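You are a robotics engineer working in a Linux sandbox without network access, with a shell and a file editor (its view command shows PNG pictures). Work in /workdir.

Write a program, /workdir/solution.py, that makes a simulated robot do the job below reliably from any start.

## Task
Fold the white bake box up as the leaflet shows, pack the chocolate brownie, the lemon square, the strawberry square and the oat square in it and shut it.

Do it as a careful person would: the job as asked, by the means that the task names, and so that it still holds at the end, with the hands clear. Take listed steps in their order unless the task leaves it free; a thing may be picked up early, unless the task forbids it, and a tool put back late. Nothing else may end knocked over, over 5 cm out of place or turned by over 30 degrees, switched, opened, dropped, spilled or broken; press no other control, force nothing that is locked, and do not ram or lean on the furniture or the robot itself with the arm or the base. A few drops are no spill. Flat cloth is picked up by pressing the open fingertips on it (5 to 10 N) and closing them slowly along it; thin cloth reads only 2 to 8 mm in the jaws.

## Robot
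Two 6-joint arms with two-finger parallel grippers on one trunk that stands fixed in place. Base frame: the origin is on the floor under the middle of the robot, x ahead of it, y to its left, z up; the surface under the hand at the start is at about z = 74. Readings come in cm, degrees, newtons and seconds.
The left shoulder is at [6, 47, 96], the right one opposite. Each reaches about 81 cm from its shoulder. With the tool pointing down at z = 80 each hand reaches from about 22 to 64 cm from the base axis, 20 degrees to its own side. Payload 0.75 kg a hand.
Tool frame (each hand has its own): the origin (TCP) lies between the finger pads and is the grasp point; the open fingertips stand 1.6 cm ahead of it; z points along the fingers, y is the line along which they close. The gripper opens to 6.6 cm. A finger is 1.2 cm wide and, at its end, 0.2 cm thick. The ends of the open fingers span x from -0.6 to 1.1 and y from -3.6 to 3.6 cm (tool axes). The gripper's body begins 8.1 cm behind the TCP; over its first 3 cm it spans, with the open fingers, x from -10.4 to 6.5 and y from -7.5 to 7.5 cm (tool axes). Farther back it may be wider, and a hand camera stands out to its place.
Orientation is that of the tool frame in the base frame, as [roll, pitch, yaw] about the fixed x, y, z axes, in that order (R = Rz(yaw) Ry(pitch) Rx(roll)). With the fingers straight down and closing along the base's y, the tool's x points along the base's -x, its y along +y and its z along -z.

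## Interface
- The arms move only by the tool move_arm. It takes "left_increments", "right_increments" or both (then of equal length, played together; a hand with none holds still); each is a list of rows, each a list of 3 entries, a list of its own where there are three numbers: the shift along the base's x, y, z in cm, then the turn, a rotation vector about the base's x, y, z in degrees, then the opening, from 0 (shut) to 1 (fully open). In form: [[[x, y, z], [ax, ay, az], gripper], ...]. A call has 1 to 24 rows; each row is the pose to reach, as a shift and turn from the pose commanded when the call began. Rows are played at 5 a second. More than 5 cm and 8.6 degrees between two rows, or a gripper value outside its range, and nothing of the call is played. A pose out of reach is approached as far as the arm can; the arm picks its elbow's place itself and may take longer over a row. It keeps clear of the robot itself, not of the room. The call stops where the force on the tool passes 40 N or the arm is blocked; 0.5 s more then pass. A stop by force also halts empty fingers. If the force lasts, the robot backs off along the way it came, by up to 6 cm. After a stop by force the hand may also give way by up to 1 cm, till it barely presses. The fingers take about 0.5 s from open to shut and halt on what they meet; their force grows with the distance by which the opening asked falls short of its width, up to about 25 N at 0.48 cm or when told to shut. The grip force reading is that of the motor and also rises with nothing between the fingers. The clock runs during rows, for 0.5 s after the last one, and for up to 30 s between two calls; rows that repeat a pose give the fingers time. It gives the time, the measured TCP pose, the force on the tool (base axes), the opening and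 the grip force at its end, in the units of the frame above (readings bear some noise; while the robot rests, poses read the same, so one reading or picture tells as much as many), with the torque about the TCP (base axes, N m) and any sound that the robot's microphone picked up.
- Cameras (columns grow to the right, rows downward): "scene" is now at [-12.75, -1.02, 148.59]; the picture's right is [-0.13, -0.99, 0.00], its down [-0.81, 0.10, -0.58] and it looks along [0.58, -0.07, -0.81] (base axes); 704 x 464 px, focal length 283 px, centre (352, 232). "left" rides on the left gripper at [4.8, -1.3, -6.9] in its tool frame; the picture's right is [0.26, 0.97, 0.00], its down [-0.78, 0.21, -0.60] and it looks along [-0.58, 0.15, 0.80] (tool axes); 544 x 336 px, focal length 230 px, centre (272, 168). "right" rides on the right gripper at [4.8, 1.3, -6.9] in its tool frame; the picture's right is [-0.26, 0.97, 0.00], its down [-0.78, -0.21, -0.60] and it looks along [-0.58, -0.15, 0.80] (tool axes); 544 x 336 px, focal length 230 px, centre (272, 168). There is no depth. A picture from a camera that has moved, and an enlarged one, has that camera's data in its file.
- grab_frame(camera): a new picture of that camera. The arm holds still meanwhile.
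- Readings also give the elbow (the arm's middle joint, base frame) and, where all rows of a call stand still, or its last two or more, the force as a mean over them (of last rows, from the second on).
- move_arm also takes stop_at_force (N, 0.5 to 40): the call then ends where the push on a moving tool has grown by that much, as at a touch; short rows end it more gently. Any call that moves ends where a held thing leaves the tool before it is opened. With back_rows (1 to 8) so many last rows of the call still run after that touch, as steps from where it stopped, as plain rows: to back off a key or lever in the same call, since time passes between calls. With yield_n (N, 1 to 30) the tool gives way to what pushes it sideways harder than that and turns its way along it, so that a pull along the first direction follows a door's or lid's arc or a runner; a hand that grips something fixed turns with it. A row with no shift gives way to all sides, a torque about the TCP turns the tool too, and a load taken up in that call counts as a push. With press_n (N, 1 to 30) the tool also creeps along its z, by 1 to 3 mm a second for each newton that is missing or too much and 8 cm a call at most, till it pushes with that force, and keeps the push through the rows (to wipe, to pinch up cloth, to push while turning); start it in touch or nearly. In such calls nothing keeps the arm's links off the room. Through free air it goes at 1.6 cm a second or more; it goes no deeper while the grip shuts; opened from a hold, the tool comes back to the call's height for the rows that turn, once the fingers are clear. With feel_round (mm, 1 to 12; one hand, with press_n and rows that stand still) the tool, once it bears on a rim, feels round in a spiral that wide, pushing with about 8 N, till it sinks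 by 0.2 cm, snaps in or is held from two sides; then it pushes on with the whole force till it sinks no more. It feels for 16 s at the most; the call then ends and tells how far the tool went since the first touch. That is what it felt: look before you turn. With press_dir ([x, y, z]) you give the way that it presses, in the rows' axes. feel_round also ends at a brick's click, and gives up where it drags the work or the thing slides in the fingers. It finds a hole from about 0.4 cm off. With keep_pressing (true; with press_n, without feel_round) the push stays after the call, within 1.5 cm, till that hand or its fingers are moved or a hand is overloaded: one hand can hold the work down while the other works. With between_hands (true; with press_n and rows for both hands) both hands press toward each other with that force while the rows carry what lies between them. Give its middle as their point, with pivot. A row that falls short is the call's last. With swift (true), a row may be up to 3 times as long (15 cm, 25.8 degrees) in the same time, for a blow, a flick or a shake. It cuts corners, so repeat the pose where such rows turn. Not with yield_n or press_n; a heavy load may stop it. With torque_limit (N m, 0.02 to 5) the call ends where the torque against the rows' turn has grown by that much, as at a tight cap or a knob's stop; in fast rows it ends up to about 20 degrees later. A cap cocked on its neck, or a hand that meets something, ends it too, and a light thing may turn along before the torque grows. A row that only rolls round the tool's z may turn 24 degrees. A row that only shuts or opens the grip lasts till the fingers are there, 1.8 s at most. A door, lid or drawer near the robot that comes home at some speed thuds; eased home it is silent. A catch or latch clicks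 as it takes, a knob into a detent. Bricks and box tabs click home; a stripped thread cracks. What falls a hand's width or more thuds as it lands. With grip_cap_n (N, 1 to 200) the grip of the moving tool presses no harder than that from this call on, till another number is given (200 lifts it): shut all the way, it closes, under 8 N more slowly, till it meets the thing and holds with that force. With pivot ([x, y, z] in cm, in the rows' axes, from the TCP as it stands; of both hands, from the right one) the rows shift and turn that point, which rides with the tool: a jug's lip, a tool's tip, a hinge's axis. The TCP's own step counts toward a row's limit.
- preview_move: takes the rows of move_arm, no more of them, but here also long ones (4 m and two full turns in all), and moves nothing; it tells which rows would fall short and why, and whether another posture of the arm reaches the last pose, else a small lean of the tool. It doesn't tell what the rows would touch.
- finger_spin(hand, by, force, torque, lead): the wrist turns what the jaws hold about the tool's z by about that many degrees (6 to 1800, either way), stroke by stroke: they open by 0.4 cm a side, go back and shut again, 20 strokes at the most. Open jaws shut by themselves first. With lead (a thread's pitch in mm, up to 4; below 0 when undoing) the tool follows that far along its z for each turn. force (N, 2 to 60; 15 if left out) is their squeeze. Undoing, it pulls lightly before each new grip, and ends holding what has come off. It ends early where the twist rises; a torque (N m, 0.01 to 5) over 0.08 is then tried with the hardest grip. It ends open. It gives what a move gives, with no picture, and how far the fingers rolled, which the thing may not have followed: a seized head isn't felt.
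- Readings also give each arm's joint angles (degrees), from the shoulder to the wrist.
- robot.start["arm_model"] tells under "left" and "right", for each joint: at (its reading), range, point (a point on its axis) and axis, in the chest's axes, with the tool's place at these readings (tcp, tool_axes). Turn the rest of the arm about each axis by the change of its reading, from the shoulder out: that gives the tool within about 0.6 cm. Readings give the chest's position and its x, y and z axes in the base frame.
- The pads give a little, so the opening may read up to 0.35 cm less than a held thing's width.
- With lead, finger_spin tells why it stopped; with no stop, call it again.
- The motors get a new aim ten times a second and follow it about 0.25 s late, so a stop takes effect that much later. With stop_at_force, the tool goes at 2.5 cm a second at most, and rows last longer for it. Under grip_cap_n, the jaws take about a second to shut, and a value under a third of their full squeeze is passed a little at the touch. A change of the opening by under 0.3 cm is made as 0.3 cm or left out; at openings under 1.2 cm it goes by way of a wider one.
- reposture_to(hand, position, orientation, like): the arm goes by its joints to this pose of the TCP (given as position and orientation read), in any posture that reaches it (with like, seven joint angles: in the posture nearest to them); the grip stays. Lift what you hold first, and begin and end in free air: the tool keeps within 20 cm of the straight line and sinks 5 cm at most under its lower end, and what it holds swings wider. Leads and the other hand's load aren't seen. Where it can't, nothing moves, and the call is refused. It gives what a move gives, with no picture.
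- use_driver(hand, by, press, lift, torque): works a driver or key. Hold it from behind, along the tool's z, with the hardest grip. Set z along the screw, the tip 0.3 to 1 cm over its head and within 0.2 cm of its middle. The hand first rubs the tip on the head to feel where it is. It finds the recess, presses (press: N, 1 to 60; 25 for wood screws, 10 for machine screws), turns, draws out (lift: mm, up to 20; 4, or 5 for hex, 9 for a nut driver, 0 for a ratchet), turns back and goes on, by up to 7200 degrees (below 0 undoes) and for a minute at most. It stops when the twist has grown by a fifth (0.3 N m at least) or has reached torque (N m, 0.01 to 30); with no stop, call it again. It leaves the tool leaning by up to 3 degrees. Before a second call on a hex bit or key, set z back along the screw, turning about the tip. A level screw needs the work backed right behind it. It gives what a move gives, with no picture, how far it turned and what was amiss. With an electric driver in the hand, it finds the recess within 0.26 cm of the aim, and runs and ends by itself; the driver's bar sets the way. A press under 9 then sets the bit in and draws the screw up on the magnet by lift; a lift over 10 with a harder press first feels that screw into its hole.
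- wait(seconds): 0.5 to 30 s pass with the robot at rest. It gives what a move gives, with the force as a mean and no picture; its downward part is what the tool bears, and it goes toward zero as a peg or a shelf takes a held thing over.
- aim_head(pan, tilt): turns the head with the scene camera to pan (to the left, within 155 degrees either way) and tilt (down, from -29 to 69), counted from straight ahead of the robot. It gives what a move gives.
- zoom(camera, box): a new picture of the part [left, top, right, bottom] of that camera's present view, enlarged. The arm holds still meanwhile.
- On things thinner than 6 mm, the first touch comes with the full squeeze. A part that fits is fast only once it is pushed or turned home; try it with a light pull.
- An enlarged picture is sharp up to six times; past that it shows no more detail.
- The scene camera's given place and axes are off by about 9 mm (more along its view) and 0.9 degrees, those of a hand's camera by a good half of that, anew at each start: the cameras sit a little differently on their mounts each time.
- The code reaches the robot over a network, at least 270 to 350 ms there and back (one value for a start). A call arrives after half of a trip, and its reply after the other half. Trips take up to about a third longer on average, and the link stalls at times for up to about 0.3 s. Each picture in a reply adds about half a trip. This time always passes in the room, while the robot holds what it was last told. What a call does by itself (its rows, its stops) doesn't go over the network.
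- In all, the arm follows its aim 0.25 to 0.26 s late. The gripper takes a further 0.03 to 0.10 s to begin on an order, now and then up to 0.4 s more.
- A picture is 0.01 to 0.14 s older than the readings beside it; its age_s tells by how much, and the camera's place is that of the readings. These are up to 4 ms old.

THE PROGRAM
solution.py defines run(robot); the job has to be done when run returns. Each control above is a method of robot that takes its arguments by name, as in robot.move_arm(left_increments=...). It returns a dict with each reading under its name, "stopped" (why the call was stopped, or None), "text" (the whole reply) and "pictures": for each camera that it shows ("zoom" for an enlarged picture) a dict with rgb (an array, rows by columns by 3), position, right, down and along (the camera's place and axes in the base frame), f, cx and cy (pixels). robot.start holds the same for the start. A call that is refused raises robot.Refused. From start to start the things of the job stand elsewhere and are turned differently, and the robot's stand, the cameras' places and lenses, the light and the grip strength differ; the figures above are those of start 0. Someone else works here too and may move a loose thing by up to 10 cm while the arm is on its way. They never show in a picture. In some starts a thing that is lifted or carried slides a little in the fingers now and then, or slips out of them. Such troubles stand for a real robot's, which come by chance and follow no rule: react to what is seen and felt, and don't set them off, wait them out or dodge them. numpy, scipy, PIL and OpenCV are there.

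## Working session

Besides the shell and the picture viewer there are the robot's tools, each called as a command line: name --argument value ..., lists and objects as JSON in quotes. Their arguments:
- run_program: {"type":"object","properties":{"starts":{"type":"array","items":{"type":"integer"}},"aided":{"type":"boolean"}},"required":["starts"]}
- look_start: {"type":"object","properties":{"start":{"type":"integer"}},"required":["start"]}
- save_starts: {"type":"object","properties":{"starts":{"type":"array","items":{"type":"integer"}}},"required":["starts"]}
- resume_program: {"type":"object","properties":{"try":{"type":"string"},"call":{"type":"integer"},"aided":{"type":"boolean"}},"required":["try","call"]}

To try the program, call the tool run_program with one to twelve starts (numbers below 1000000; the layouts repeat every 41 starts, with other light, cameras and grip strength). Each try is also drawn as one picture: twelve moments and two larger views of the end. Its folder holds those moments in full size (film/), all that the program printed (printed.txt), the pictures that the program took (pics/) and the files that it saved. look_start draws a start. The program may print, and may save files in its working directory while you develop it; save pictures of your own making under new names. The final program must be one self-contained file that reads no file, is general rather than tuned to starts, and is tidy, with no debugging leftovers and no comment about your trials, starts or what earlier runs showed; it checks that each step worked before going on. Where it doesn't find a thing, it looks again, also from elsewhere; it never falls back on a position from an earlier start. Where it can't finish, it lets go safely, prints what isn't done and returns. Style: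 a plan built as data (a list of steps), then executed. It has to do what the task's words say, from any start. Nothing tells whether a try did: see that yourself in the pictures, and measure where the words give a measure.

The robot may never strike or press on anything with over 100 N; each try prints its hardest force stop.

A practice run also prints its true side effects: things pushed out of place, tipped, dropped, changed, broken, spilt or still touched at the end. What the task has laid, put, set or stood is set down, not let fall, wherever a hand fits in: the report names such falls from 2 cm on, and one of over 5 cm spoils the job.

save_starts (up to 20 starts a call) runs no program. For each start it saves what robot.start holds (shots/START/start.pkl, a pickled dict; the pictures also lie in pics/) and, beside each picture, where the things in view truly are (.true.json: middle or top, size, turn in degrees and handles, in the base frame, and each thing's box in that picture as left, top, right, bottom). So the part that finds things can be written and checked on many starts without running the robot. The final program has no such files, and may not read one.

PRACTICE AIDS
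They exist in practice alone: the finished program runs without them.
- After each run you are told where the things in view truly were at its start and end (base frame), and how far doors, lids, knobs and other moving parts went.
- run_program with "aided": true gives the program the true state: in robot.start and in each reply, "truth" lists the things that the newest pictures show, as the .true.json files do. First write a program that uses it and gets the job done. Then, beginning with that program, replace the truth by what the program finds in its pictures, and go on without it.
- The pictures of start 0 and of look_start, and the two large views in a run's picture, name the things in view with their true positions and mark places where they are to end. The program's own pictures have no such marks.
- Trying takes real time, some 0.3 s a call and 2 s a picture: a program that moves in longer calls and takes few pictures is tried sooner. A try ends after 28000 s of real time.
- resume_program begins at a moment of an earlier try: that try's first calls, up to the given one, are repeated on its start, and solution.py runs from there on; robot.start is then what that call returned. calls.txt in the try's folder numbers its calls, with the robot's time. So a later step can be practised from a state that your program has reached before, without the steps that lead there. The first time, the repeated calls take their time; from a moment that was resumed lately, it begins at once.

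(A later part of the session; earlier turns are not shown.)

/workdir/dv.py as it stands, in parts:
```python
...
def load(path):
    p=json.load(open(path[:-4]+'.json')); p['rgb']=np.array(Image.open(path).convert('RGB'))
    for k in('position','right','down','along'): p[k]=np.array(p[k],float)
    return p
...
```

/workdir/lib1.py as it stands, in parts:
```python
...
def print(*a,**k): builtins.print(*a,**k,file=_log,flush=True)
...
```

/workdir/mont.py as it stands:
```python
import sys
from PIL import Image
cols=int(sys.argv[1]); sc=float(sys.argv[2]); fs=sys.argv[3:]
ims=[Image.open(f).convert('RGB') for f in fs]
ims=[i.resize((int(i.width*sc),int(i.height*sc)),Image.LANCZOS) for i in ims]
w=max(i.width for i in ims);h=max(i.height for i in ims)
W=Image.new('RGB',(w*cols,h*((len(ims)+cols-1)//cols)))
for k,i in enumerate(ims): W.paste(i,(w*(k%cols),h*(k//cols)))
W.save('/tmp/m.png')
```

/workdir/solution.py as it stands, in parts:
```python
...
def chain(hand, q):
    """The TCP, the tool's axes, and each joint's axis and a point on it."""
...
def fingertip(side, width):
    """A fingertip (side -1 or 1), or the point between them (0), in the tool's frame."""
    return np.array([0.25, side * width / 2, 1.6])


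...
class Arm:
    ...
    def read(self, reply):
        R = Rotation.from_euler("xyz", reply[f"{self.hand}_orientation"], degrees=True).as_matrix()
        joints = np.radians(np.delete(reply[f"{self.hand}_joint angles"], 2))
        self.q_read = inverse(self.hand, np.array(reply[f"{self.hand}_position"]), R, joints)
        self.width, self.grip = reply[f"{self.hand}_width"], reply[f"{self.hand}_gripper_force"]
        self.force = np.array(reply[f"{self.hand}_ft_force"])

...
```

```bash
cd /workdir; cat src/c_sight.py; echo -----; cat util.py roll.py main.py; cat mk.sh last.sh mock.py
```

```text
# --------------------------------------------------------------------------
# Seeing the box
# --------------------------------------------------------------------------

FINGER_HULL = [(1.7, (-0.6, 0.9), (-0.1, 0.3)), (-3.8, (-1.9, 2.2), (-0.2, 2.3)), (-6.0, (-2.5, 2.6), (-1.0, 3.6))]


def sample(image, uv):
    if not uv.size:
        return np.zeros(uv.shape[:-1] + image.shape[2:], image.dtype)
    rows = np.float32(uv).reshape(len(uv), -1, 2)
    values = cv2.remap(image, rows[..., 0], rows[..., 1], cv2.INTER_LINEAR, borderMode=cv2.BORDER_REPLICATE)
    return values.reshape(uv.shape[:-1] + image.shape[2:])


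class Shot:
    """A picture, with its camera and with the arms as they stood."""

    def __init__(self, picture, hand, arms):
        self.hand, self.rgb = hand, picture["rgb"]
        self.f, self.centre = picture["f"], np.array([picture["cx"], picture["cy"]]) - 0.5
        self.R = Rotation.from_matrix(np.transpose([picture["right"], picture["down"], picture["along"]])).as_matrix()
        self.p = np.array(picture["position"], float)
        self.arms = {name: (arm.q_read, arm.width) for name, arm in arms.items()}
        grey = cv2.GaussianBlur(self.rgb.astype(np.float32).mean(2), (0, 0), 0.8)
        self.grey = grey / np.float32(np.percentile(grey, 95))
        self.blocked = np.zeros(grey.shape, np.uint8)
        if hand:
            tcp, R = forward(hand, arms[hand].q_read)
            self.R, self.p = R.T @ self.R, (self.p - tcp) @ R

    def pixels(self, seen):
        """Where points that are given in the camera's frame lie in the picture."""
        return seen[..., :2] / np.maximum(seen[..., 2:], 0.5) * self.f + self.centre

    def rays(self, every):
        """The directions of a grid of pixels in the camera's frame."""
        v, u = np.mgrid[:self.grey.shape[0]:every, :self.grey.shape[1]:every] + (every - 1) / 2
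        return unit(np.dstack([u - self.centre[0], v - self.centre[1], np.full(u.shape, self.f)]))

    def clear(self, uv):
        inside = (uv > 2).all(-1) & (uv < np.array(self.grey.shape[::-1]) - 3).all(-1)
        return inside & (sample(self.blocked, uv) == 0)


class Sight:
    """One estimate, with its uncertainty, of the arms' and cameras' errors and of the box's place and folds.

    Each arm has six joint offsets and a turn and shift of its camera; the scene camera has a turn and shift.
    """
    PART = {"left": slice(0, 12), "right": slice(12, 24), "scene": slice(24, 30), "place": slice(30, 33),
            "folds": slice(33, 33 + len(PANELS))}
    SHAKE = np.array([0.002] * 3 + [0.04] * 3)

    def __init__(self):
        arm = np.r_[np.radians([1, 1, 1, 3, 2, 3]), [0.006] * 3, [0.4] * 3]
        spread = np.r_[arm, arm, [0.012] * 3, [0.8] * 3, 2, 2, 3, [0.01] * len(PANELS)]
        self.x, self.P = np.zeros(len(spread)), np.diag(spread ** 2)

    def offsets(self, hand):
        return self.x[self.PART[hand]][:6]

    @property
    def place(self):
        return self.x[self.PART["place"]].copy()

    @property
    def folds(self):
        return self.x[self.PART["folds"]].copy()

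    def fold(self, name):
        return self.folds[NUMBER[name]]

    def forget(self, index, value, spread):
        self.x[index] = value
        self.P[index], self.P[:, index] = 0, 0
        self.P[index, index] = np.square(spread)

    def expect_place(self, place, spread):
        self.forget(np.r_[self.PART["place"]], place, [spread, spread, 2.5 * spread])

    def expect_fold(self, name, angle, spread):
        self.forget(self.PART["folds"].start + NUMBER[name], angle, spread)

    def camera(self, shot, x=None):
        """The true axes and place of a shot's camera in the base frame."""
        x = self.x if x is None else x
        error = x[self.PART[shot.hand or "scene"]]
        if not shot.hand:
            return rotation(error[:3]) @ shot.R, shot.p + error[3:]
        tcp, R = forward(shot.hand, shot.arms[shot.hand][0] + error[:6])
        return R @ rotation(error[6:9]) @ shot.R, tcp + R @ (shot.p + error[9:])

    def eye(self, shot, x):
        """The same in the box's frame."""
        (R, p), place = self.camera(shot, x), x[self.PART["place"]]
        box = about_z(np.radians(place[2]))
        return box.T @ R, (p - [*place[:2], TABLE]) @ box

    def eye_slopes(self, shot, x):
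        """How the camera's turn, its shift and the folds follow each entry of the estimate."""
        R, p = self.eye(shot, x)
        slopes = np.zeros((6 + len(PANELS), len(x)))
        slopes[6:, self.PART["folds"]] = np.eye(len(PANELS))
        for k in np.r_[self.PART[shot.hand or "scene"], self.PART["place"]]:
            moved, shifted = self.eye(shot, x + 1e-4 * np.eye(len(x))[k])
            slopes[:6, k] = np.r_[(R.T @ moved)[[2, 0, 1], [1, 2, 0]], shifted - p] / 1e-4
        return slopes

    def block_arms(self, shot):
        """Mark the parts of the picture that the robot covers."""
        R, p = self.camera(shot)
        shot.blocked[:] = 0
        for hand, (q, width) in shot.arms.items():
            q = q + self.offsets(hand)
            if hand == shot.hand:
                tcp, axes = forward(hand, q)
                for s in (-1, 1):
                    rings = [[(x, s * (y + width / 2), z) for x in xs for y in ys] for z, xs, ys in FINGER_HULL]
                    for a, b in zip(rings, rings[1:]):
                        seen = (np.linspace(a, b, 6).reshape(-1, 3) @ axes.T + tcp - p) @ R
                        cv2.fillConvexPoly(shot.blocked, cv2.convexHull(np.int32(shot.pixels(seen))), 1)
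                continue
            balls = arm_spheres(hand, q, width)
            seen = (balls[:, :3] - p) @ R
            tangent = np.sqrt(np.maximum((seen ** 2).sum(1) - (balls[:, 3] + 0.7) ** 2, 0))
            shot.blocked |= cv2.resize(np.uint8((shot.rays(4) @ seen.T > tangent).any(2)), shot.grey.shape[::-1])
        shot.blocked = cv2.dilate(shot.blocked, np.ones((11, 11), np.uint8))

    @staticmethod
    def outline(shot, R, p, folds):
        """The cut edges as the camera sees them: points, pixels, outward normals there, and which are in view."""
        frames = panel_frames(folds)
        turns, shifts = frames[0][EDGE_PANEL], frames[1][EDGE_PANEL]
        face = np.sign(((p - shifts) * turns[:, :, 2]).sum(1))
        points = np.einsum("nij,nj->ni", turns, EDGE_POINT + np.outer(face, UP * CARD / 2)) + shifts
        out = np.einsum("nij,nj->ni", turns, EDGE_OUT)
        seen = (points - p) @ R
        uv = shot.pixels(seen)
        normal = unit((shot.pixels(seen + 0.05 * np.cross(out, turns[:, :, 2]) @ R) - uv)[:, ::-1] * [1, -1])
        normal *= np.sign((normal * (shot.pixels(seen + 0.05 * out @ R) - uv)).sum(1))[:, None]
        return points, uv, normal, (seen[:, 2] > 2) & ~hidden_by_panels(points, EDGE_PANEL, p, frames)

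    def rough_fit(self, shot, x):
        """The likeliest of many guesses at where the camera stands to the box."""
        R, p = self.eye(shot, x)
        points, _, normal, shown = self.outline(shot, R, p, x[self.PART["folds"]])
        points, normal, slopes = points[shown], normal[shown], self.eye_slopes(shot, x)[:6]
        spread = slopes @ self.P @ slopes.T + np.diag(self.SHAKE ** 2)
        root, random = np.linalg.cholesky(spread), np.random.default_rng(0)
        pixels_per_cm = shot.f / np.median(np.linalg.norm(points - p, axis=1))
        best = np.zeros(6)
        for scale, blur in ((1.2, 0.5), (0.4, 0.3), (0.15, 0.15)):
            soft = cv2.GaussianBlur(np.minimum(shot.grey, 0.7), (0, 0), max(1.5, blur * pixels_per_cm))
            slope = np.dstack([cv2.Sobel(soft, -1, 1, 0), cv2.Sobel(soft, -1, 0, 1)])
            draws = np.vstack([best, best + scale * random.standard_normal((700, 6))])
            moves = draws @ root.T
            uv = shot.pixels((points - p - moves[:, None, 3:]) @ (R @ rotation(moves[:, :3])))
            score = (np.maximum(-(sample(slope, uv) * normal).sum(-1), 0) * shot.clear(uv)).sum(1)
            best = draws[np.argmax(score * (1 - 0.004 * (draws ** 2).sum(1)))]
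        return x + self.P @ slopes.T @ np.linalg.solve(spread, root @ best)

    def match(self, shot, x, reach):
        """Pair edge points with the steps from light to dark that lie within reach (pixels) of them."""
        _, uv, normal, shown = self.outline(shot, *self.eye(shot, x), x[self.PART["folds"]])
        which = np.flatnonzero(shown & shot.clear(uv))
        uv, normal, steps = uv[which], normal[which], np.arange(-reach - 1, reach + 1.1, 0.5)
        profile = sample(shot.grey, uv[:, None] + steps[:, None] * normal[:, None])
        drop, steps = profile[:, :-4] - profile[:, 4:], steps[2:-2]
        k = np.clip(np.argmax(drop * np.exp(-0.5 * (steps / reach) ** 2), 1), 1, len(steps) - 2)
        a, b, c = (drop[np.arange(len(k)), k + i] for i in (-1, 0, 1))
        offset = steps[k] + 0.5 * np.clip((a - c) / (2 * (a - 2 * b + c) - 1e-9), -1, 1)
        return which, uv + offset[:, None] * normal, normal, np.clip(b / 0.15, 0, 1) ** 2

    def equations(self, shot, x, matched, reach):
        """The normal equations of one shot's matches, and each match's weight."""
        which, targets, normal, strength = matched
        (R, p), folds = self.eye(shot, x), x[self.PART["folds"]]
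        points, (turns, shifts) = self.outline(shot, R, p, folds)[0][which], panel_frames(folds)
        seen = (points - p) @ R
        miss = ((shot.pixels(seen) - targets) * normal).sum(1)
        pull = shot.f / seen[:, 2:] * np.c_[normal, -(normal * seen[:, :2]).sum(1) / seen[:, 2]]
        axes = np.einsum("kij,kj->ki", turns, [panel.axis for panel in PANELS.values()])
        creases = np.einsum("kij,kj->ki", turns, [panel.crease for panel in PANELS.values()]) + shifts
        swing = np.radians(np.cross(axes, points[:, None] - creases)) * CARRIES[EDGE_PANEL[which], :, None]
        J = np.c_[np.cross(pull, seen), -pull @ R.T, np.einsum("ni,nki->nk", pull @ R.T, swing)]
        noise = np.hypot(0.8, 0.04 * np.linalg.norm(pull, axis=1))
        weight = strength / (1 + (miss / (noise * reach / 4)) ** 2) ** 2
        A, b = J.T @ (J * (weight / noise ** 2)[:, None]), J.T @ (weight * miss / noise ** 2)
        shake = self.SHAKE * (1 if shot.hand else 0.05)
        loss = A[:, :6] @ np.linalg.inv(A[:6, :6] + np.diag(shake ** -2))
        slopes = self.eye_slopes(shot, x)
        return slopes.T @ (A - loss @ A[:6]) @ slopes, slopes.T @ (b - loss @ b[:6]), weight

    def refine(self, shots, x):
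        """The estimate that best fits the shots and what is known, its uncertainty, and the last shot's weights."""
        known = np.linalg.inv(self.P)
        for reach in (10, 7, 5, 4, 4):
            matches = [self.match(shot, x, reach) for shot in shots]
            for _ in range(2):
                parts = [self.equations(shot, x, m, reach) for shot, m in zip(shots, matches)]
                total = known + sum(part[0] for part in parts)
                x = x - np.linalg.solve(total, known @ (x - self.x) + sum(part[1] for part in parts))
        return x, np.linalg.inv(total), parts[-1][2]

    def see(self, shot):
        """Take a shot in, if the box is found in it."""
        self.block_arms(shot)
        x, P, weight = self.refine([shot], self.rough_fit(shot, self.x))
        shot.found = (weight > 0.3).sum(), len(weight)
        if (weight > 0.3).sum() < max(25, 0.5 * len(weight)):
            return False
        self.x, self.P = x, (P + P.T) / 2
        return True

    def top_view(self, shot, height, scale, x_range=(10, 90), y_range=(-70, 90)):
        """The picture laid onto a level plane, rows along the base's x, and each pixel's place."""
        R, p = self.camera(shot)
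        x, y = np.meshgrid(np.arange(*x_range, 1 / scale), np.arange(*y_range, 1 / scale), indexing="ij")
        places = np.dstack([x, y, np.full(x.shape, height)])
        uv = shot.pixels((places - p) @ R)
        return sample(shot.rgb, uv).astype(np.float32), shot.clear(uv), places

    def search(self, shot):
        """Find the flat blank anywhere on the table by its light shape on dark ground."""
        self.block_arms(shot)
        rgb, clear, places = self.top_view(shot, TABLE + CARD, 2)
        grey = rgb.min(2)
        light = np.float32(np.clip(3.5 * grey / np.percentile(grey[clear], 97) - 1.75, -0.5, 0.5) * clear)
        best = (-np.inf, None)
        for yaw in range(-90, 91, 2):
            shape = np.zeros((161, 161), np.uint8)
            for panel in PANELS.values():
                corners = panel.outline @ about_z(np.radians(yaw))[:2, :2].T * 2 + 80
                cv2.fillPoly(shape, [np.int32(np.round(corners[:, ::-1]))], 1)
            rim = cv2.dilate(shape, np.ones((9, 9), np.uint8)) - shape
            score = cv2.filter2D(light, -1, np.float32(shape / shape.sum() - rim / rim.sum()),
                                 borderType=cv2.BORDER_CONSTANT)
            at = np.unravel_index(np.argmax(score), score.shape)
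            if score[at] > best[0]:
                best = (score[at], (*places[at][:2], yaw))
        self.expect_place(best[1], 1.0)

-----
def again(B,h,*p,**k):
    for i in range(3):
        try: return B.move(h,*p,**k)
        except Trouble as e:
            if 'held thing' not in str(e): raise
def bring(B,goal):
    for k in range(3):
        B.slide('left',np.array(goal,float),(0,11.4),24); B.check(None); state(B,'place %s'%B.sight.place)
        if abs(B.sight.place[2]-goal[2])<4 and np.linalg.norm(B.sight.place[:2]-goal[:2])<1.5: break
def rolling(B,lean,outer,inner=None,gap=FULL_GAP,x=-1.5,tilt=12):
    """outer=(y,z) of the outer tip from the front crease."""
    R=leaning(B.way(-1,0),tilt)@leaning(B.way(0,-1),lean)@pointing_down(B.way(0,1))
    return Pose(B.at(x,-8.65+outer[0],outer[1]),R,gap,-1)
def roll_poses(B):
    fw=B.sight.fold('front wall'); out={}
    def face(a,r,off=0): return (-r*cosine(a)-(CARD/2+off)*sine(a),CARD/2+r*sine(a)-(CARD/2+off)*cosine(a))
    out['before']=[rolling(B,30,face(fw-3,4.0,1.2))]
    out['raise']=[rolling(B,30,face(a,4.0,.2*cosine(a))) for a in np.linspace(fw,89,6)]
    for tot,wt,lean,r in ((178,6,30,3.7),(195,7,28,3.7),(212,9,22,3.9),(226,12,12,4.3)):
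        p,ax=B.on('inner wall',np.array([0,-14.25-r,-CARD/2]),{'front wall':89,'wall top':wt,'inner wall':tot-89-wt})
        _,y,z=(p-B.at(0,-8.65))@B.axes(); w=(y+.35)/cosine(lean)
        out[tot]=[rolling(B,lean,(-.35,z-w*sine(lean)),gap=w)]
    out['down']=[rolling(B,0,(-.35,1.0),gap=w-.2)]
    return out
def presser(B,spot):
    right=B.arms['right'].wanted; poses=[]
    for lean in (20,30,40):
        for t in range(30,121,15):
            for r in range(0,360,45):
                poses.append(Pose(spot,leaning(heading(t),lean)@pointing_down(heading(r)),0.))
    merit=lambda p:min(slack('left',p)/3,hands_apart({'left':p,'right':right}),hands_apart({'left':p.shifted(-p.R[:,2]*5),'right':right}))
    best=max(poses,key=merit); log('presser',merit(best),best.R[:,2],best.R[:,0]); return best
def roll(B):
    h='right'; arm=B.arms[h]; P=roll_poses(B)
    hold=holding_pose(B,'left',B.at(0,1),[p[-1] for p in P.values()])
    hold_down(B,'left',hold,18)
    B.travel(h,P['before'][0].shifted(UP*6+B.way(0,-2))); B.check(h); P=roll_poses(B)
    B.move(h,P['before'][0],hold=2); B.home_in(h,.25)
    for k,p in P.items():
        B.move(h,*p,step=.6,jaw=.4,spin=3,hold=2,grip_cap_n=15); state(B,str(k),h)
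    save(B,'down')
    last=p[-1]
    for g in (2.4,1.6):
        B.move(h,last.but(gap=g),jaw=.3,hold=2,grip_cap_n=15); state(B,'gap',h)
    last=last.but(gap=0,width=1.0).shifted(B.way(0,.15))
    B.move(h,last,hold=5,grip_cap_n=12); state(B,'squeezed 12',h); peek(B,'sq',B.at(0,-8,3),9,None)
    B.move(h,last,hold=5,grip_cap_n=200); state(B,'squeezed',h)
    B.move(h,last.but(gap=1.3,width=None),hold=3,grip_cap_n=200); state(B,'eased',h)
    pose=B.arms['left'].wanted.but(push=np.zeros(3)); B.move('left',pose.shifted(UP*.6),pose.shifted(UP*9+B.way(0,4)))
    save(B,'eased')
    pr=presser(B,B.at(6,-8.2,5.6)); L='left'
    B.travel(L,pr.shifted(-pr.R[:,2]*12)); B.move(L,pr.shifted(-pr.R[:,2]*2+UP*.7),pr.shifted(UP*.7),hold=2); B.home_in(L); state(B,'over',L); peek(B,'over',B.at(0,-8,3),9,None)
    for f in (5,10,15,20,27):
        B.move(L,pr.shifted(-UP*.3).but(push=-f*UP),hold=3); state(B,'press %d'%f,L)
    peek(B,'pr',B.at(0,-8,3),9,None)
    B.move(L,pr.shifted(UP*1),pr.shifted(-pr.R[:,2]*8),hold=2); state(B,'off',L)
    B.move(h,last.but(gap=5,width=None).shifted(B.way(0,-1.5)),hold=2); state(B,'open',h); peek(B,'op',B.at(0,-8,3),9,None)
    save(B,'rolled')
def main(B):
    restore(B,'068_start4/brought'); h='left'
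    for s,n in ((-1,'left'),(1,'right')):
        crease(B,h,n+' lid wing',n+' lid wing',(11.8*s,23.2),97,7,179)
    crease(B,h,'lid flap','lid flap',(0,34.05),58,4)
    save(B,'wings')
#!/bin/bash
cd /workdir; cat src/[a-z]_*.py src/dev.py ${1:-exp.py} > solution.py; python3 -m py_compile solution.py
#!/bin/bash
d=$(ls -dt /workdir/runs/* | head -1); echo $d; cat $d/log.txt; tail -5 $d/printed.txt
"""kinematic stand-in for dry runs: python3 mock.py [start] [ckpt]"""
import sys,os,json,pickle,numpy as np,cv2,gc
n=sys.argv[1] if len(sys.argv)>1 else '8'
os.makedirs('/tmp/mock',exist_ok=True); src=open('/workdir/solution.py').read(); os.chdir('/tmp/mock')
import types; M=types.ModuleType('sol'); sys.modules['sol']=M; exec(compile(src,'/workdir/solution.py','exec'),M.__dict__)
LIM=[]
class Robot:
    class Refused(Exception): pass
    def __init__(s):
        s.start=pickle.load(open(f'/workdir/shots/{n}/start.pkl','rb')); T=json.load(open(f'/workdir/shots/{n}/pics/000_scene.true.json'))['things']
        s.start['truth']=T; b=T[0]; s.place=[*b['centre'][:2],b['yaw']]; S=M.Sight(); s.arms={h:M.Arm(h,S,s.start) for h in M.SIDE}
        s.lens={h:M.Shot(s.start['pictures'][h],h,s.arms) for h in M.SIDE}; s.pose={h:M.forward(h,a.q_read) for h,a in s.arms.items()}; s.q={h:a.q_read for h,a in s.arms.items()}; s.g={h:1 for h in M.SIDE}; s.first=True; s.B=None
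    def bench(s):
        if s.B is None:
            s.B=[o for o in gc.get_objects() if isinstance(o,M.Bench)][0]
        return s.B
    def reply(s):
        r=dict(stopped=None,text='time')
        for h,(p,R) in s.pose.items():
            q=s.q[h]=M.inverse(h,p,R,s.q[h])
            if (q<M.JOINT_LOW).any() or (q>M.JOINT_HIGH).any(): LIM.append((s.B.rig.robot.n,h,np.degrees(q).round()))
            r.update({h+'_position':list(p),h+'_orientation':list(M.Rotation.from_matrix(R).as_euler('xyz',degrees=True)),h+'_joint angles':list(np.degrees(np.insert(q,2,0))),h+'_width':s.g[h]*6.6,h+'_gripper_force':0,h+'_ft_force':[0,0,0],h+'_torque':[0,0,0]})
        return r
    def move_arm(s,**k):
        s.bench()
        for h in M.SIDE:
            rows=k.get(h+'_increments')
            if rows:
                assert len(rows)<=24; p,R=s.pose[h]
                for d,a,g in rows: s.pose[h]=(p+d,M.rotation(np.radians(a))@R); s.g[h]=g; r=s.reply()
        for h,a in s.B.arms.items():
            if h+'_increments' in k:
                q=a.q_wanted-s.B.sight.offsets(h); p,R=M.forward(h,q)
                r.update({h+'_position':list(p),h+'_orientation':list(M.Rotation.from_matrix(R).as_euler('xyz',degrees=True)),h+'_width':a.wanted.opening})
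        return r
    def reposture_to(s,hand,position,orientation,like=None): s.pose[hand]=(np.array(position),M.Rotation.from_euler('xyz',orientation,degrees=True).as_matrix()); return s.reply()
    def aim_head(s,**k): s.bench(); return s.reply()
    def wait(s,**k): return s.reply()
    def render(s,pic,W,H,R,p):
        B=s.bench(); known=B.sight.place.any(); place=B.sight.place if known else s.place; im=np.full((H,W,3),60,np.uint8); RB=M.about_z(np.radians(place[2]))
        R0,p0=R,p; hand=pic.get('hand'); R,p=B.sight.camera(M.Shot(dict(pic,rgb=im,position=p,right=R[:,0],down=R[:,1],along=R[:,2]),hand,B.arms))
        for pan,Rp,t in zip(M.PANELS.values(),*M.panel_frames(B.sight.folds)):
            X=(np.c_[pan.outline,np.full(len(pan.outline),.15)]@Rp.T+t)@RB.T+[*place[:2],74]; d=(X-p)@R
            if d[:,2].min()>.5: cv2.fillPoly(im,[np.int32((d[:,:2]/d[:,2:]*pic['f']+[pic['cx']-.5,pic['cy']-.5])*16)],(220,220,220),cv2.LINE_AA,4)
        return dict(pic,rgb=im,position=p0,right=R0[:,0],down=R0[:,1],along=R0[:,2])
    def grab_frame(s,camera):
        pic=s.start['pictures'][camera]
        if camera=='scene': return dict(text='',pictures={camera:s.render(pic,704,464,np.array([pic['right'],pic['down'],pic['along']]).T,np.array(pic['position']))})
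        p,R=s.pose[camera]; L=s.lens[camera]; return dict(text='',pictures={camera:s.render(dict(pic,hand=camera),544,336,R@L.R,p+R@L.p)})
    def zoom(s,camera,box):
        pic=s.start['pictures']['scene']; k=704/(box[2]-box[0]); z=dict(pic,f=pic['f']*k,cx=(pic['cx']-box[0])*k,cy=(pic['cy']-box[1])*k)
        return dict(text='',pictures={'zoom':s.render(z,704,464,np.array([pic['right'],pic['down'],pic['along']]).T,np.array(pic['position']))})
M.Sight.see=(lambda f:lambda S,sh:(setattr(sh,'found',(0,0)),True)[1] if len(sys.argv)<3 else f(S,sh))(M.Sight.see)
R=Robot()
def rs(B,p,f=M.restore):
    f(B,p)
    for h,a in B.arms.items(): R.pose[h]=a.command; R.q[h]=a.q_read
M.restore=rs
M.run(R); print('mock ok; limit rows',len(LIM),LIM[:1],sorted({l[0] for l in LIM})[:12])
```

```bash
cd /workdir; cat runs/071*/log.txt | grep -v "look failed" | cut -c1-150 | head -70; ls runs/071*
```

```text
429 llw k0 -0 r42 58 w5.21 tip -7.2,23.3,0.4 e -0.6,0.1,-0.6 w3.60 g0 F-13,-0,25 box 0.5,0.1,0.0 llw=17
432  rest 17  box 0.5,0.1,-0.1 
441 llw k0 17 r42 80 w4.73 tip -6.2,23.4,0.3 e -0.3,0.1,-0.2 w4.48 g9 F-12,2,29 box 0.3,0.2,-0.1 llw=78
444  rest 38  box 0.5,0.1,0.0 llw=39
453 llw k0 38 r42 98 w4.41 tip -5.4,23.3,0.4 e -0.3,0.0,-0.2 w4.12 g0 F-13,1,22 box 0.4,0.1,-0.0 llw=93
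454  to 118 w3.15 tip -5.4,23.3,0.3 e -0.3,0.0,-0.1 w3.00 g0 F-12,1,21 box 1.0,-0.2,-2.0 llw=91
455  to 138 w1.99 tip -5.4,23.3,0.4 e -0.3,0.0,-0.1 w1.76 g0 F-11,1,21 box 1.1,-0.2,-2.0 llw=109
456  to 150 w1.59 tip -5.3,23.3,0.4 e -0.2,-0.0,-0.1 w1.40 g0 F-11,1,21 box 1.2,-0.2,-2.0 llw=115
459  rest 63  box 0.5,0.1,0.4 llw=63
468 llw k0 63 r42 98 w5.36 tip -3.9,23.2,0.4 e -0.1,0.0,-0.2 w5.08 g0 F-10,0,22 box 0.3,0.2,0.4 llw=100
469  to 118 w4.10 tip -4.1,23.3,0.4 e -0.3,0.1,-0.2 w3.84 g0 F-13,1,22 box 0.5,0.1,-0.6 llw=111
470  to 138 w2.85 tip -4.1,23.3,0.4 e -0.3,0.0,-0.1 w2.68 g0 F-12,-0,18 box 0.6,0.1,-0.6 llw=128
471  to 150 w2.27 tip -4.0,23.3,0.4 e -0.2,0.0,-0.1 w2.12 g0 F-13,1,20 box 0.7,0.1,-0.6 llw=138
474  rest 76  box 0.5,0.1,-0.0 lbe=92 llw=76
483 llw k0 76 r42 98 w5.72 tip -3.5,23.2,0.4 e -0.3,0.0,-0.1 w5.64 g0 F-13,1,22 box 0.3,0.2,1.0 llw=97
484  to 118 w4.47 tip -3.5,23.3,0.4 e -0.3,0.0,-0.1 w4.36 g0 F-13,1,22 box 0.3,0.2,1.0 llw=116
485  to 138 w3.19 tip -3.4,23.2,0.4 e -0.2,0.0,-0.1 w3.04 g0 F-12,0,19 box 0.5,0.2,-0.0 llw=135
486  to 150 w2.53 tip -3.4,23.3,0.4 e -0.1,0.0,-0.1 w2.36 g0 F-12,1,19 box 0.5,0.1,-0.0 llw=146
487  flat tip -3.3,23.2,0.3 e -0.1,0.0,-0.0 w4.20 g7 F3,1,12 box 0.7,0.1,-0.0 llw=113
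491  rest 90  box 0.5,0.1,0.2 llw=90
501 llw k0 90 r42 98 w5.63 tip -3.6,23.3,0.4 e -0.3,0.0,-0.1 w5.60 g0 F-14,1,22 box 0.3,0.1,0.2 llw=96
502  to 118 w4.39 tip -3.8,23.3,0.4 e -0.3,0.0,-0.2 w4.08 g0 F-12,1,20 box 0.4,0.1,0.2 llw=116
503  to 138 w3.12 tip -3.6,23.3,0.4 e -0.2,0.0,-0.1 w2.92 g0 F-12,-0,18 box 0.9,-0.1,-0.8 llw=124
504  to 150 w2.48 tip -3.6,23.3,0.4 e -0.2,0.0,-0.1 w2.32 g0 F-12,1,19 box 0.9,-0.1,-0.8 llw=134
505  flat tip -3.3,23.3,0.3 e 0.1,0.0,-0.0 w3.92 g0 F3,-2,13 box 1.1,-0.1,-0.8 llw=90
509  rest 90  box 0.5,0.2,0.3 
519 llw k0 90 r42 98 w5.58 tip -3.7,23.3,0.4 e -0.2,0.0,-0.2 w5.32 g0 F-9,1,22 box 0.5,0.1,0.3 llw=98
520  to 118 w4.34 tip -3.7,23.3,0.4 e -0.2,0.1,-0.2 w4.08 g0 F-12,0,18 box 0.9,0.0,0.3 llw=109
521  to 138 w3.07 tip -3.6,23.2,0.4 e -0.2,0.0,-0.1 w2.88 g0 F-12,0,18 box 1.3,-0.1,-0.7 llw=118
522  to 150 w2.44 tip -3.6,23.2,0.4 e -0.2,0.0,-0.1 w2.32 g0 F-13,2,20 box 1.4,-0.1,-0.7 llw=126
523  flat tip -3.3,23.2,0.3 e 0.2,0.0,-0.0 w3.76 g0 F4,-2,12 box 1.8,-0.2,-0.7 llw=90
527  rest 90  box 0.5,0.2,0.2 
Traceback (most recent call last): | File "solution.py", line 1197, in run | File "solution.py", line 1245, in main | File "solution.py", line 1232, i
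527 crash  box 0.5,0.2,0.2 
calls.txt
film
film.png
jr.pkl
keep
log.txt
pics
printed.txt
solution.py
```

View /workdir/start0/pics/000_scene.png

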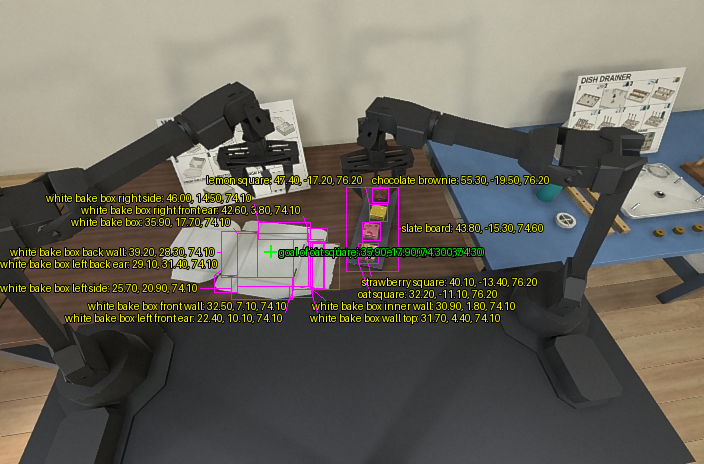

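```bash
cd /workdir; ls pics | head; ls runs | head -20; grep -l "leaf" runs/00*/solution.py 2>/dev/null | head; ls runs/001*/ runs/002*/ runs/001*/pics | head -50
```

```text
002_start1
003_start1
004_start15
005_start1
005_start15
005_start8
006_start15
007_start15
008_start15
009_start15
010_start15
011_start15
012_start15
013_start15
014_start15
015_start15
015_start7
015_start8
016_start8
017_start8
runs/002_start1/:
calls.txt
film
film.png
pics
printed.txt
solution.pyls: cannot access 'runs/001*/': No such file or directory
ls: cannot access 'runs/001*/pics': No such file or directory
```

```bash
cd /workdir; ls runs/002_start1/pics runs/003_start1/pics pics | head -40; cat runs/003_start1/solution.py | head -30
```

```text
pics:

runs/002_start1/pics:
000_left.json
000_left.png
000_right.json
000_right.png
000_scene.json
000_scene.png
003_scene.json
003_scene.png
004_zoom.json
004_zoom.png
005_zoom.json
005_zoom.png
006_zoom.json
006_zoom.png
007_zoom.json
007_zoom.png
008_zoom.json
008_zoom.png
009_zoom.json
009_zoom.png

runs/003_start1/pics:
000_left.json
000_left.png
000_right.json
000_right.png
000_scene.json
000_scene.png
004_scene.json
004_scene.png
006_zoom.json
006_zoom.png
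007_right.json
007_right.png
009_zoom.json
009_zoom.png
011_right.json
import numpy as np, json, pickle
from scipy.spatial.transform import Rotation as Rot
def run(robot):
    s=robot.start
    print(s['text'])
    cmd={h:(np.array(s[h+'_position']),Rot.from_euler('xyz',s[h+'_orientation'],degrees=True)) for h in('left','right')}
    def go(h,p,R,g):
        p0,R0=cmd[h]; p=np.array(p,float)
        rv=(R*R0.inv()).as_rotvec(degrees=True)
        n=int(max(2,np.ceil(np.linalg.norm(p-p0)/3),np.ceil(np.linalg.norm(rv)/8)))
        rows=[[list((p-p0)*(i+1)/n),list(rv*(i+1)/n),g] for i in range(n)]
        r=robot.move_arm(**{h+'_increments':rows}); cmd[h]=(p,R)
        print(h,p,r[h+'_position'],r[h+'_orientation'],r['stopped'],r[h+'_ft_force'])
        return r
    def zoomat(X,half):
        d=np.array(X)-np.array(p['position'])
        u,v= p['cx']+p['f']*d@np.array(p['right'])/(d@np.array(p['along'])), p['cy']+p['f']*d@np.array(p['down'])/(d@np.array(p['along']))
        return robot.zoom(camera='scene',box=[u-half*1.5,v-half,u+half*1.5,v+half])
    D=Rot.from_euler('xyz',[180,0,180],degrees=True)
    go('left',[30,60,105],D,1)
    robot.aim_head(pan=0,tilt=45)
    p=robot.grab_frame(camera='scene')['pictures']['scene']
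    T=lambda a,b:Rot.from_euler('yz',[a,b],degrees=True)*D
    for R,g in [(T(0,0),1),(T(0,0),0),(T(0,90),0),(T(-45,90),0)]:
        r=go('right',[30,-5,112],R,g)
        zoomat(np.array(r['right_position'])-R.as_matrix()[:,2]*8,55)
        robot.grab_frame(camera='right')
    go('right',[30,-35,105],D,1)
    robot.aim_head(pan=25,tilt=50)
    p=robot.grab_frame(camera='scene')['pictures']['scene']
```

```bash
cd /workdir; python3 mont.py 3 0.6 runs/002_start1/pics/00[4-9]_zoom.png; echo ok
```

```text
ok
```

View /tmp/m.png

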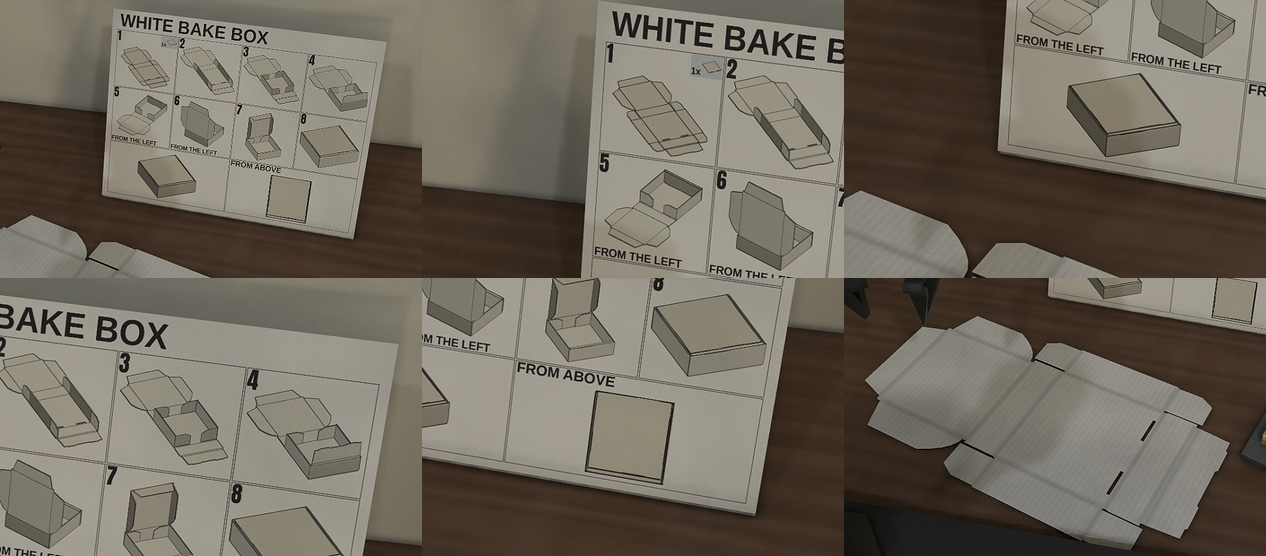

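```bash
cd /workdir; python3 -c "
import json
T=json.load(open('shots/4/pics/000_scene.true.json'))
print([k for k in T if k!='things'])
for t in T['things']:
    if any(w in t['name'] for w in ('lid','back wall','inner','brownie','slate')) or t['name']=='white bake box': print({k:v for k,v in t.items() if k not in('box',)})
"; tail -12 runs/066*/printed.txt | cut -c1-400
```

```text
['time_s']
{'name': 'white bake box', 'centre': [34.0, 7.1, 74.1], 'size': [16.3, 17.3, 0.3], 'yaw': -34.0, 'tilt': 0, 'foot_top_z': [74.0, 74.3]}
{'name': 'chocolate brownie', 'centre': [54.0, -15.1, 76.2], 'size': [5.0, 5.0, 2.0], 'yaw': -172.0, 'tilt': 0, 'foot_top_z': [75.2, 77.2]}
{'name': 'slate board', 'centre': [55.6, -27.3, 74.6], 'size': [11.0, 33.0, 1.2], 'yaw': -175.0, 'tilt': 0, 'foot_top_z': [74.0, 75.2]}
{'name': 'white bake box inner wall', 'centre': [24.6, -6.7, 74.1], 'handles': [[23.7, -8.0, 74.1]], 'moves': 'turns', 'axis': [-0.82, 0.57, 0.0], 'pivot': [26.0, -4.7, 74.1], 'now': 0.0, 'shut_open': [90.0, 0.0]}
{'name': 'white bake box back wall', 'centre': [40.3, 16.2, 74.1], 'moves': 'turns', 'axis': [0.82, -0.57, 0.0], 'pivot': [38.9, 14.2, 74.1], 'now': -0.0, 'shut_open': [90.0, 0.0]}
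```

```bash
cd /workdir; cat > t7.py <<'E'
import pickle,sys,types,numpy as np,os
os.makedirs('/tmp/mock',exist_ok=True); src=open('/workdir/solution.py').read(); os.chdir('/tmp/mock')
M=types.ModuleType('sol'); sys.modules['sol']=M; exec(compile(src,'s','exec'),M.__dict__)
J=pickle.load(open('/workdir/runs/%s/jr.pkl'%sys.argv[1],'rb')); D=pickle.load(open('/workdir/runs/068_start4/brought.pkl','rb')); off=D['sight']['x'][:6]
for j in J:
    if int(sys.argv[2])<=j['n']<=int(sys.argv[3]) and j['h']=='left':
        q=j['q']+off; tcp,R,ax,pt=M.chain('left',q); tip=tcp+R@M.fingertip(0,0); lev=np.cross(ax,(tip-pt)/100)
        tq=M.STIFFNESS*(j['qc']-j['q'])+j['g']
        print(j['n'],'push %.0f'%-j['push'][2],'lean %.0f'%np.degrees(np.arccos(-R[2,2])),'tq',tq.round(1),'read',j['t'].round(1),'zlev',(-lev[:,2]).round(2),'d',j['d'].round(0)[1:5])
E
python3 t7.py 071_start4 446 488 | cut -c1-210
```

```text
447 push 0 lean 0 tq [ 0.2  7.1  4.2 -0.  -1.2 -0.1] read [-0.2  0.7  0.6 -0.1  0.1 -0. ] zlev [-0.    0.28  0.14 -0.    0.   -0.  ] d [ 1.  1. -1. -1.]
448 push 23 lean 0 tq [ 0.1  9.8  4.7  0.2 -0.4 -0.1] read [0.1 3.4 2.8 0.1 1.  0. ] zlev [-0.    0.28  0.13 -0.   -0.    0.  ] d [ 1.  1. -1. -1.]
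449 push 31 lean 0 tq [ 0.1 12.5  4.8 -0.   0.   0.2] read [ 0.5  4.9  3.8  0.2  1.1 -0. ] zlev [-0.    0.28  0.13 -0.   -0.    0.  ] d [ 1.  0. -1. -1.]
450 push 34 lean 11 tq [-0.3 13.7 -0.2  0.   0.1  0. ] read [-0.1  5.1  2.2 -0.1 -0.1 -0. ] zlev [-0.    0.28  0.11 -0.01 -0.04  0.  ] d [ 1. -1.  1.  1.]
451 push 34 lean 22 tq [-0.5 15.2 -5.4 -0.2 -1.8  0.1] read [-0.3  5.7 -1.8 -0.2 -3.4 -0. ] zlev [-0.    0.28  0.09 -0.01 -0.08  0.  ] d [ 1. -1.  1.  1.]
452 push 31 lean 32 tq [-0.5 14.8 -8.5 -0.3 -2.1  0.2] read [-0.5  5.4 -3.4 -0.2 -4.9  0.1] zlev [-0.    0.28  0.07 -0.01 -0.11  0.  ] d [ 1. -1.  1.  1.]
453 push 26 lean 42 tq [-0.5 12.1 -5.2 -0.3 -2.5  0.2] read [-0.7  4.4 -3.3 -0.2 -4.6  0.1] zlev [-0.    0.29  0.05 -0.02 -0.14  0.  ] d [ 1. -1.  1.  1.]
454 push 25 lean 42 tq [-0.3 11.3 -4.3 -0.4 -2.8  0.3] read [-0.5  4.2 -3.3 -0.3 -4.6  0.1] zlev [-0.    0.29  0.05 -0.02 -0.14  0.  ] d [ 1. -1.  1.  1.]
455 push 24 lean 42 tq [-0.6 11.3 -4.5 -0.2 -2.8  0.2] read [-0.6  4.4 -2.8 -0.3 -4.4  0.1] zlev [-0.    0.3   0.05 -0.02 -0.14  0.  ] d [ 1. -1.  1.  1.]
456 push 24 lean 42 tq [-0.5 11.5 -4.3 -0.3 -2.6  0.2] read [-0.5  4.2 -2.9 -0.2 -4.4  0.1] zlev [-0.    0.3   0.05 -0.02 -0.14  0.  ] d [ 1. -1.  0.  1.]
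457 push 6 lean 3 tq [ 0.8 -1.5  5.9 -0.7 -1.7  0.4] read [ 0.2  0.2  1.5  0.   0.8 -0. ] zlev [-0.    0.28  0.13 -0.   -0.01  0.  ] d [-1.  1. -1. -1.]
458 push 0 lean 0 tq [ 1.  -2.2 -1.6 -0.3 -0.3  0.4] read [ 0.2 -0.5 -0.2  0.   0.2 -0.1] zlev [-0.    0.28  0.2  -0.    0.   -0.  ] d [-1. -1. -1.  1.]
460 push 0 lean 1 tq [-0.7  6.9 -0.3  0.3 -1.2 -0.6] read [ 0.   0.3 -0.3 -0.  -0.3 -0. ] zlev [-0.    0.31  0.2  -0.   -0.    0.  ] d [ 1.  1. -1. -1.]
462 push 0 lean 0 tq [-0.   7.   3.8 -0.1 -1.3  0. ] read [-0.1  0.5  0.5  0.   0.1  0. ] zlev [-0.    0.31  0.16 -0.    0.    0.  ] d [ 1.  1. -1. -1.]
463 push 22 lean 0 tq [-0.3 10.3  4.3  0.3 -0.3 -0.1] read [-0.1  4.   3.1  0.   0.8  0. ] zlev [-0.    0.31  0.15 -0.   -0.    0.  ] d [ 1.  1. -1. -1.]
464 push 28 lean 0 tq [-0.2 13.1  3.3  0.  -0.1  0.1] read [0.  5.3 3.3 0.1 0.8 0. ] zlev [-0.    0.31  0.15 -0.   -0.    0.  ] d [ 1. -0. -1. -0.]
465 push 32 lean 10 tq [-0.6 15.  -0.2  0.2  0.2 -0.1] read [-0.1  5.6  2.3 -0.  -0.2  0. ] zlev [-0.    0.31  0.13 -0.   -0.04  0.  ] d [ 1. -1.  1.  1.]
466 push 33 lean 21 tq [-0.6 16.9 -3.6  0.  -0.6 -0. ] read [-0.3  6.3  0.  -0.2 -2.3  0. ] zlev [-0.    0.31  0.11 -0.01 -0.08  0.  ] d [ 1. -1.  1.  1.]
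467 push 31 lean 31 tq [-0.4 15.5 -3.1 -0.1 -1.8  0.1] read [-0.5  6.3 -1.1 -0.3 -3.6  0.1] zlev [-0.    0.32  0.09 -0.01 -0.11  0.  ] d [ 1. -1.  1.  1.]
468 push 27 lean 41 tq [-0.3 15.6 -6.8 -0.3 -1.7  0.2] read [-0.4  5.9 -1.5 -0.3 -4.1  0.1] zlev [-0.    0.32  0.07 -0.01 -0.14  0.  ] d [ 1. -1.  1.  1.]
469 push 25 lean 42 tq [-0.1 12.3 -3.8 -0.3 -2.9  0.2] read [-0.5  5.1 -2.7 -0.2 -4.8  0.1] zlev [-0.    0.32  0.07 -0.01 -0.14  0.  ] d [ 1. -1.  1.  1.]
470 push 23 lean 42 tq [-0.2 12.2 -4.9 -0.2 -2.5  0.2] read [-0.7  3.9 -2.8 -0.4 -4.3  0.1] zlev [-0.    0.33  0.07 -0.01 -0.14  0.  ] d [ 1. -1.  1.  1.]
471 push 23 lean 42 tq [-0.2 12.1 -3.8 -0.3 -2.6  0.2] read [-0.2  4.4 -3.1 -0.1 -4.7  0. ] zlev [-0.    0.33  0.07 -0.01 -0.14  0.  ] d [ 1. -1.  1.  1.]
472 push 6 lean 3 tq [ 0.4 -1.8  7.3  0.  -1.8 -0. ] read [ 0.4  0.6  1.7  0.1  0.7 -0. ] zlev [-0.    0.31  0.14 -0.   -0.01  0.  ] d [-1.  1. -1. -1.]
473 push 0 lean 0 tq [ 0.3 -2.6 -1.  -0.  -0.6  0. ] read [-0.1 -0.8 -0.3 -0.   0.2  0. ] zlev [-0.    0.31  0.21 -0.    0.   -0.  ] d [-1. -1. -1.  1.]
475 push 0 lean 0 tq [-0.4  6.8 -1.5  0.  -0.9 -0.2] read [-0.2 -0.2 -1.1 -0.2 -0.7 -0.1] zlev [-0.    0.32  0.21 -0.   -0.    0.  ] d [ 1.  1. -1. -1.]
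477 push 0 lean 0 tq [-0.2  6.5  2.4  0.2 -0.7 -0.2] read [-0.1  0.9  0.6 -0.1  0.  -0. ] zlev [-0.    0.32  0.16 -0.    0.   -0.  ] d [ 1.  1. -1. -1.]
478 push 22 lean 0 tq [-0.4 10.4  4.1  0.3 -0.2 -0.2] read [-0.2  4.7  3.3 -0.   0.9  0. ] zlev [-0.    0.32  0.15 -0.   -0.    0.  ] d [ 1.  1. -1. -1.]
479 push 27 lean 1 tq [-0.4 13.1  2.6  0.1 -0.3 -0.1] read [-0.1  5.1  2.2  0.   0.2 -0. ] zlev [-0.    0.32  0.15 -0.   -0.    0.  ] d [ 1. -1. -1.  1.]
480 push 30 lean 11 tq [-0.2 14.9 -0.5 -0.  -0.3  0.1] read [-0.   5.4  1.1  0.  -0.9 -0. ] zlev [-0.    0.32  0.14 -0.   -0.04  0.  ] d [ 1. -1.  1.  1.]
481 push 31 lean 21 tq [-0.4 15.1 -0.5 -0.  -1.2  0. ] read [-0.2  5.7  0.5 -0.1 -1.8 -0. ] zlev [-0.    0.32  0.12 -0.01 -0.08  0.  ] d [ 1. -1.  1.  1.]
482 push 31 lean 31 tq [-0.3 16.6 -4.6 -0.1 -2.   0.2] read [-0.   6.9 -1.6 -0.2 -4.3  0. ] zlev [-0.    0.32  0.09 -0.01 -0.11  0.  ] d [ 1. -1.  1.  1.]
483 push 26 lean 42 tq [-0.5 14.8 -6.1 -0.1 -2.4  0. ] read [-0.2  5.4 -2.5 -0.1 -4.8  0. ] zlev [-0.    0.33  0.08 -0.01 -0.14  0.  ] d [ 1. -1.  1.  1.]
484 push 24 lean 42 tq [-0.5 13.9 -6.8 -0.  -2.2  0. ] read [-0.2  5.1 -2.5 -0.2 -4.7  0. ] zlev [-0.    0.33  0.08 -0.01 -0.14  0.  ] d [ 1. -1.  1.  1.]
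485 push 22 lean 42 tq [-0.5 12.5 -4.9 -0.  -2.1  0. ] read [-0.4  4.3 -2.5 -0.2 -4.3  0. ] zlev [-0.    0.34  0.08 -0.01 -0.14  0.  ] d [ 1. -1.  1.  1.]
486 push 22 lean 42 tq [-0.4 12.2 -4.1 -0.1 -2.3  0.1] read [-0.4  4.2 -2.5 -0.2 -4.3  0.1] zlev [-0.    0.34  0.08 -0.01 -0.14  0.  ] d [ 1. -1.  1.  1.]
487 push 22 lean 3 tq [ 0.1  6.3  6.6 -0.1 -1.5  0.1] read [0.3 4.6 2.9 0.1 0.3 0.1] zlev [-0.    0.33  0.16 -0.   -0.01  0.  ] d [-1.  1. -1. -1.]
488 push 27 lean 41 tq [-0.  10.   3.  -0.2 -2.4  0.3] read [-0.2  6.9  1.8 -0.2 -2.5  0.1] zlev [-0.    0.34  0.08 -0.01 -0.14  0.  ] d [-1.  1.  1.  1.]
```

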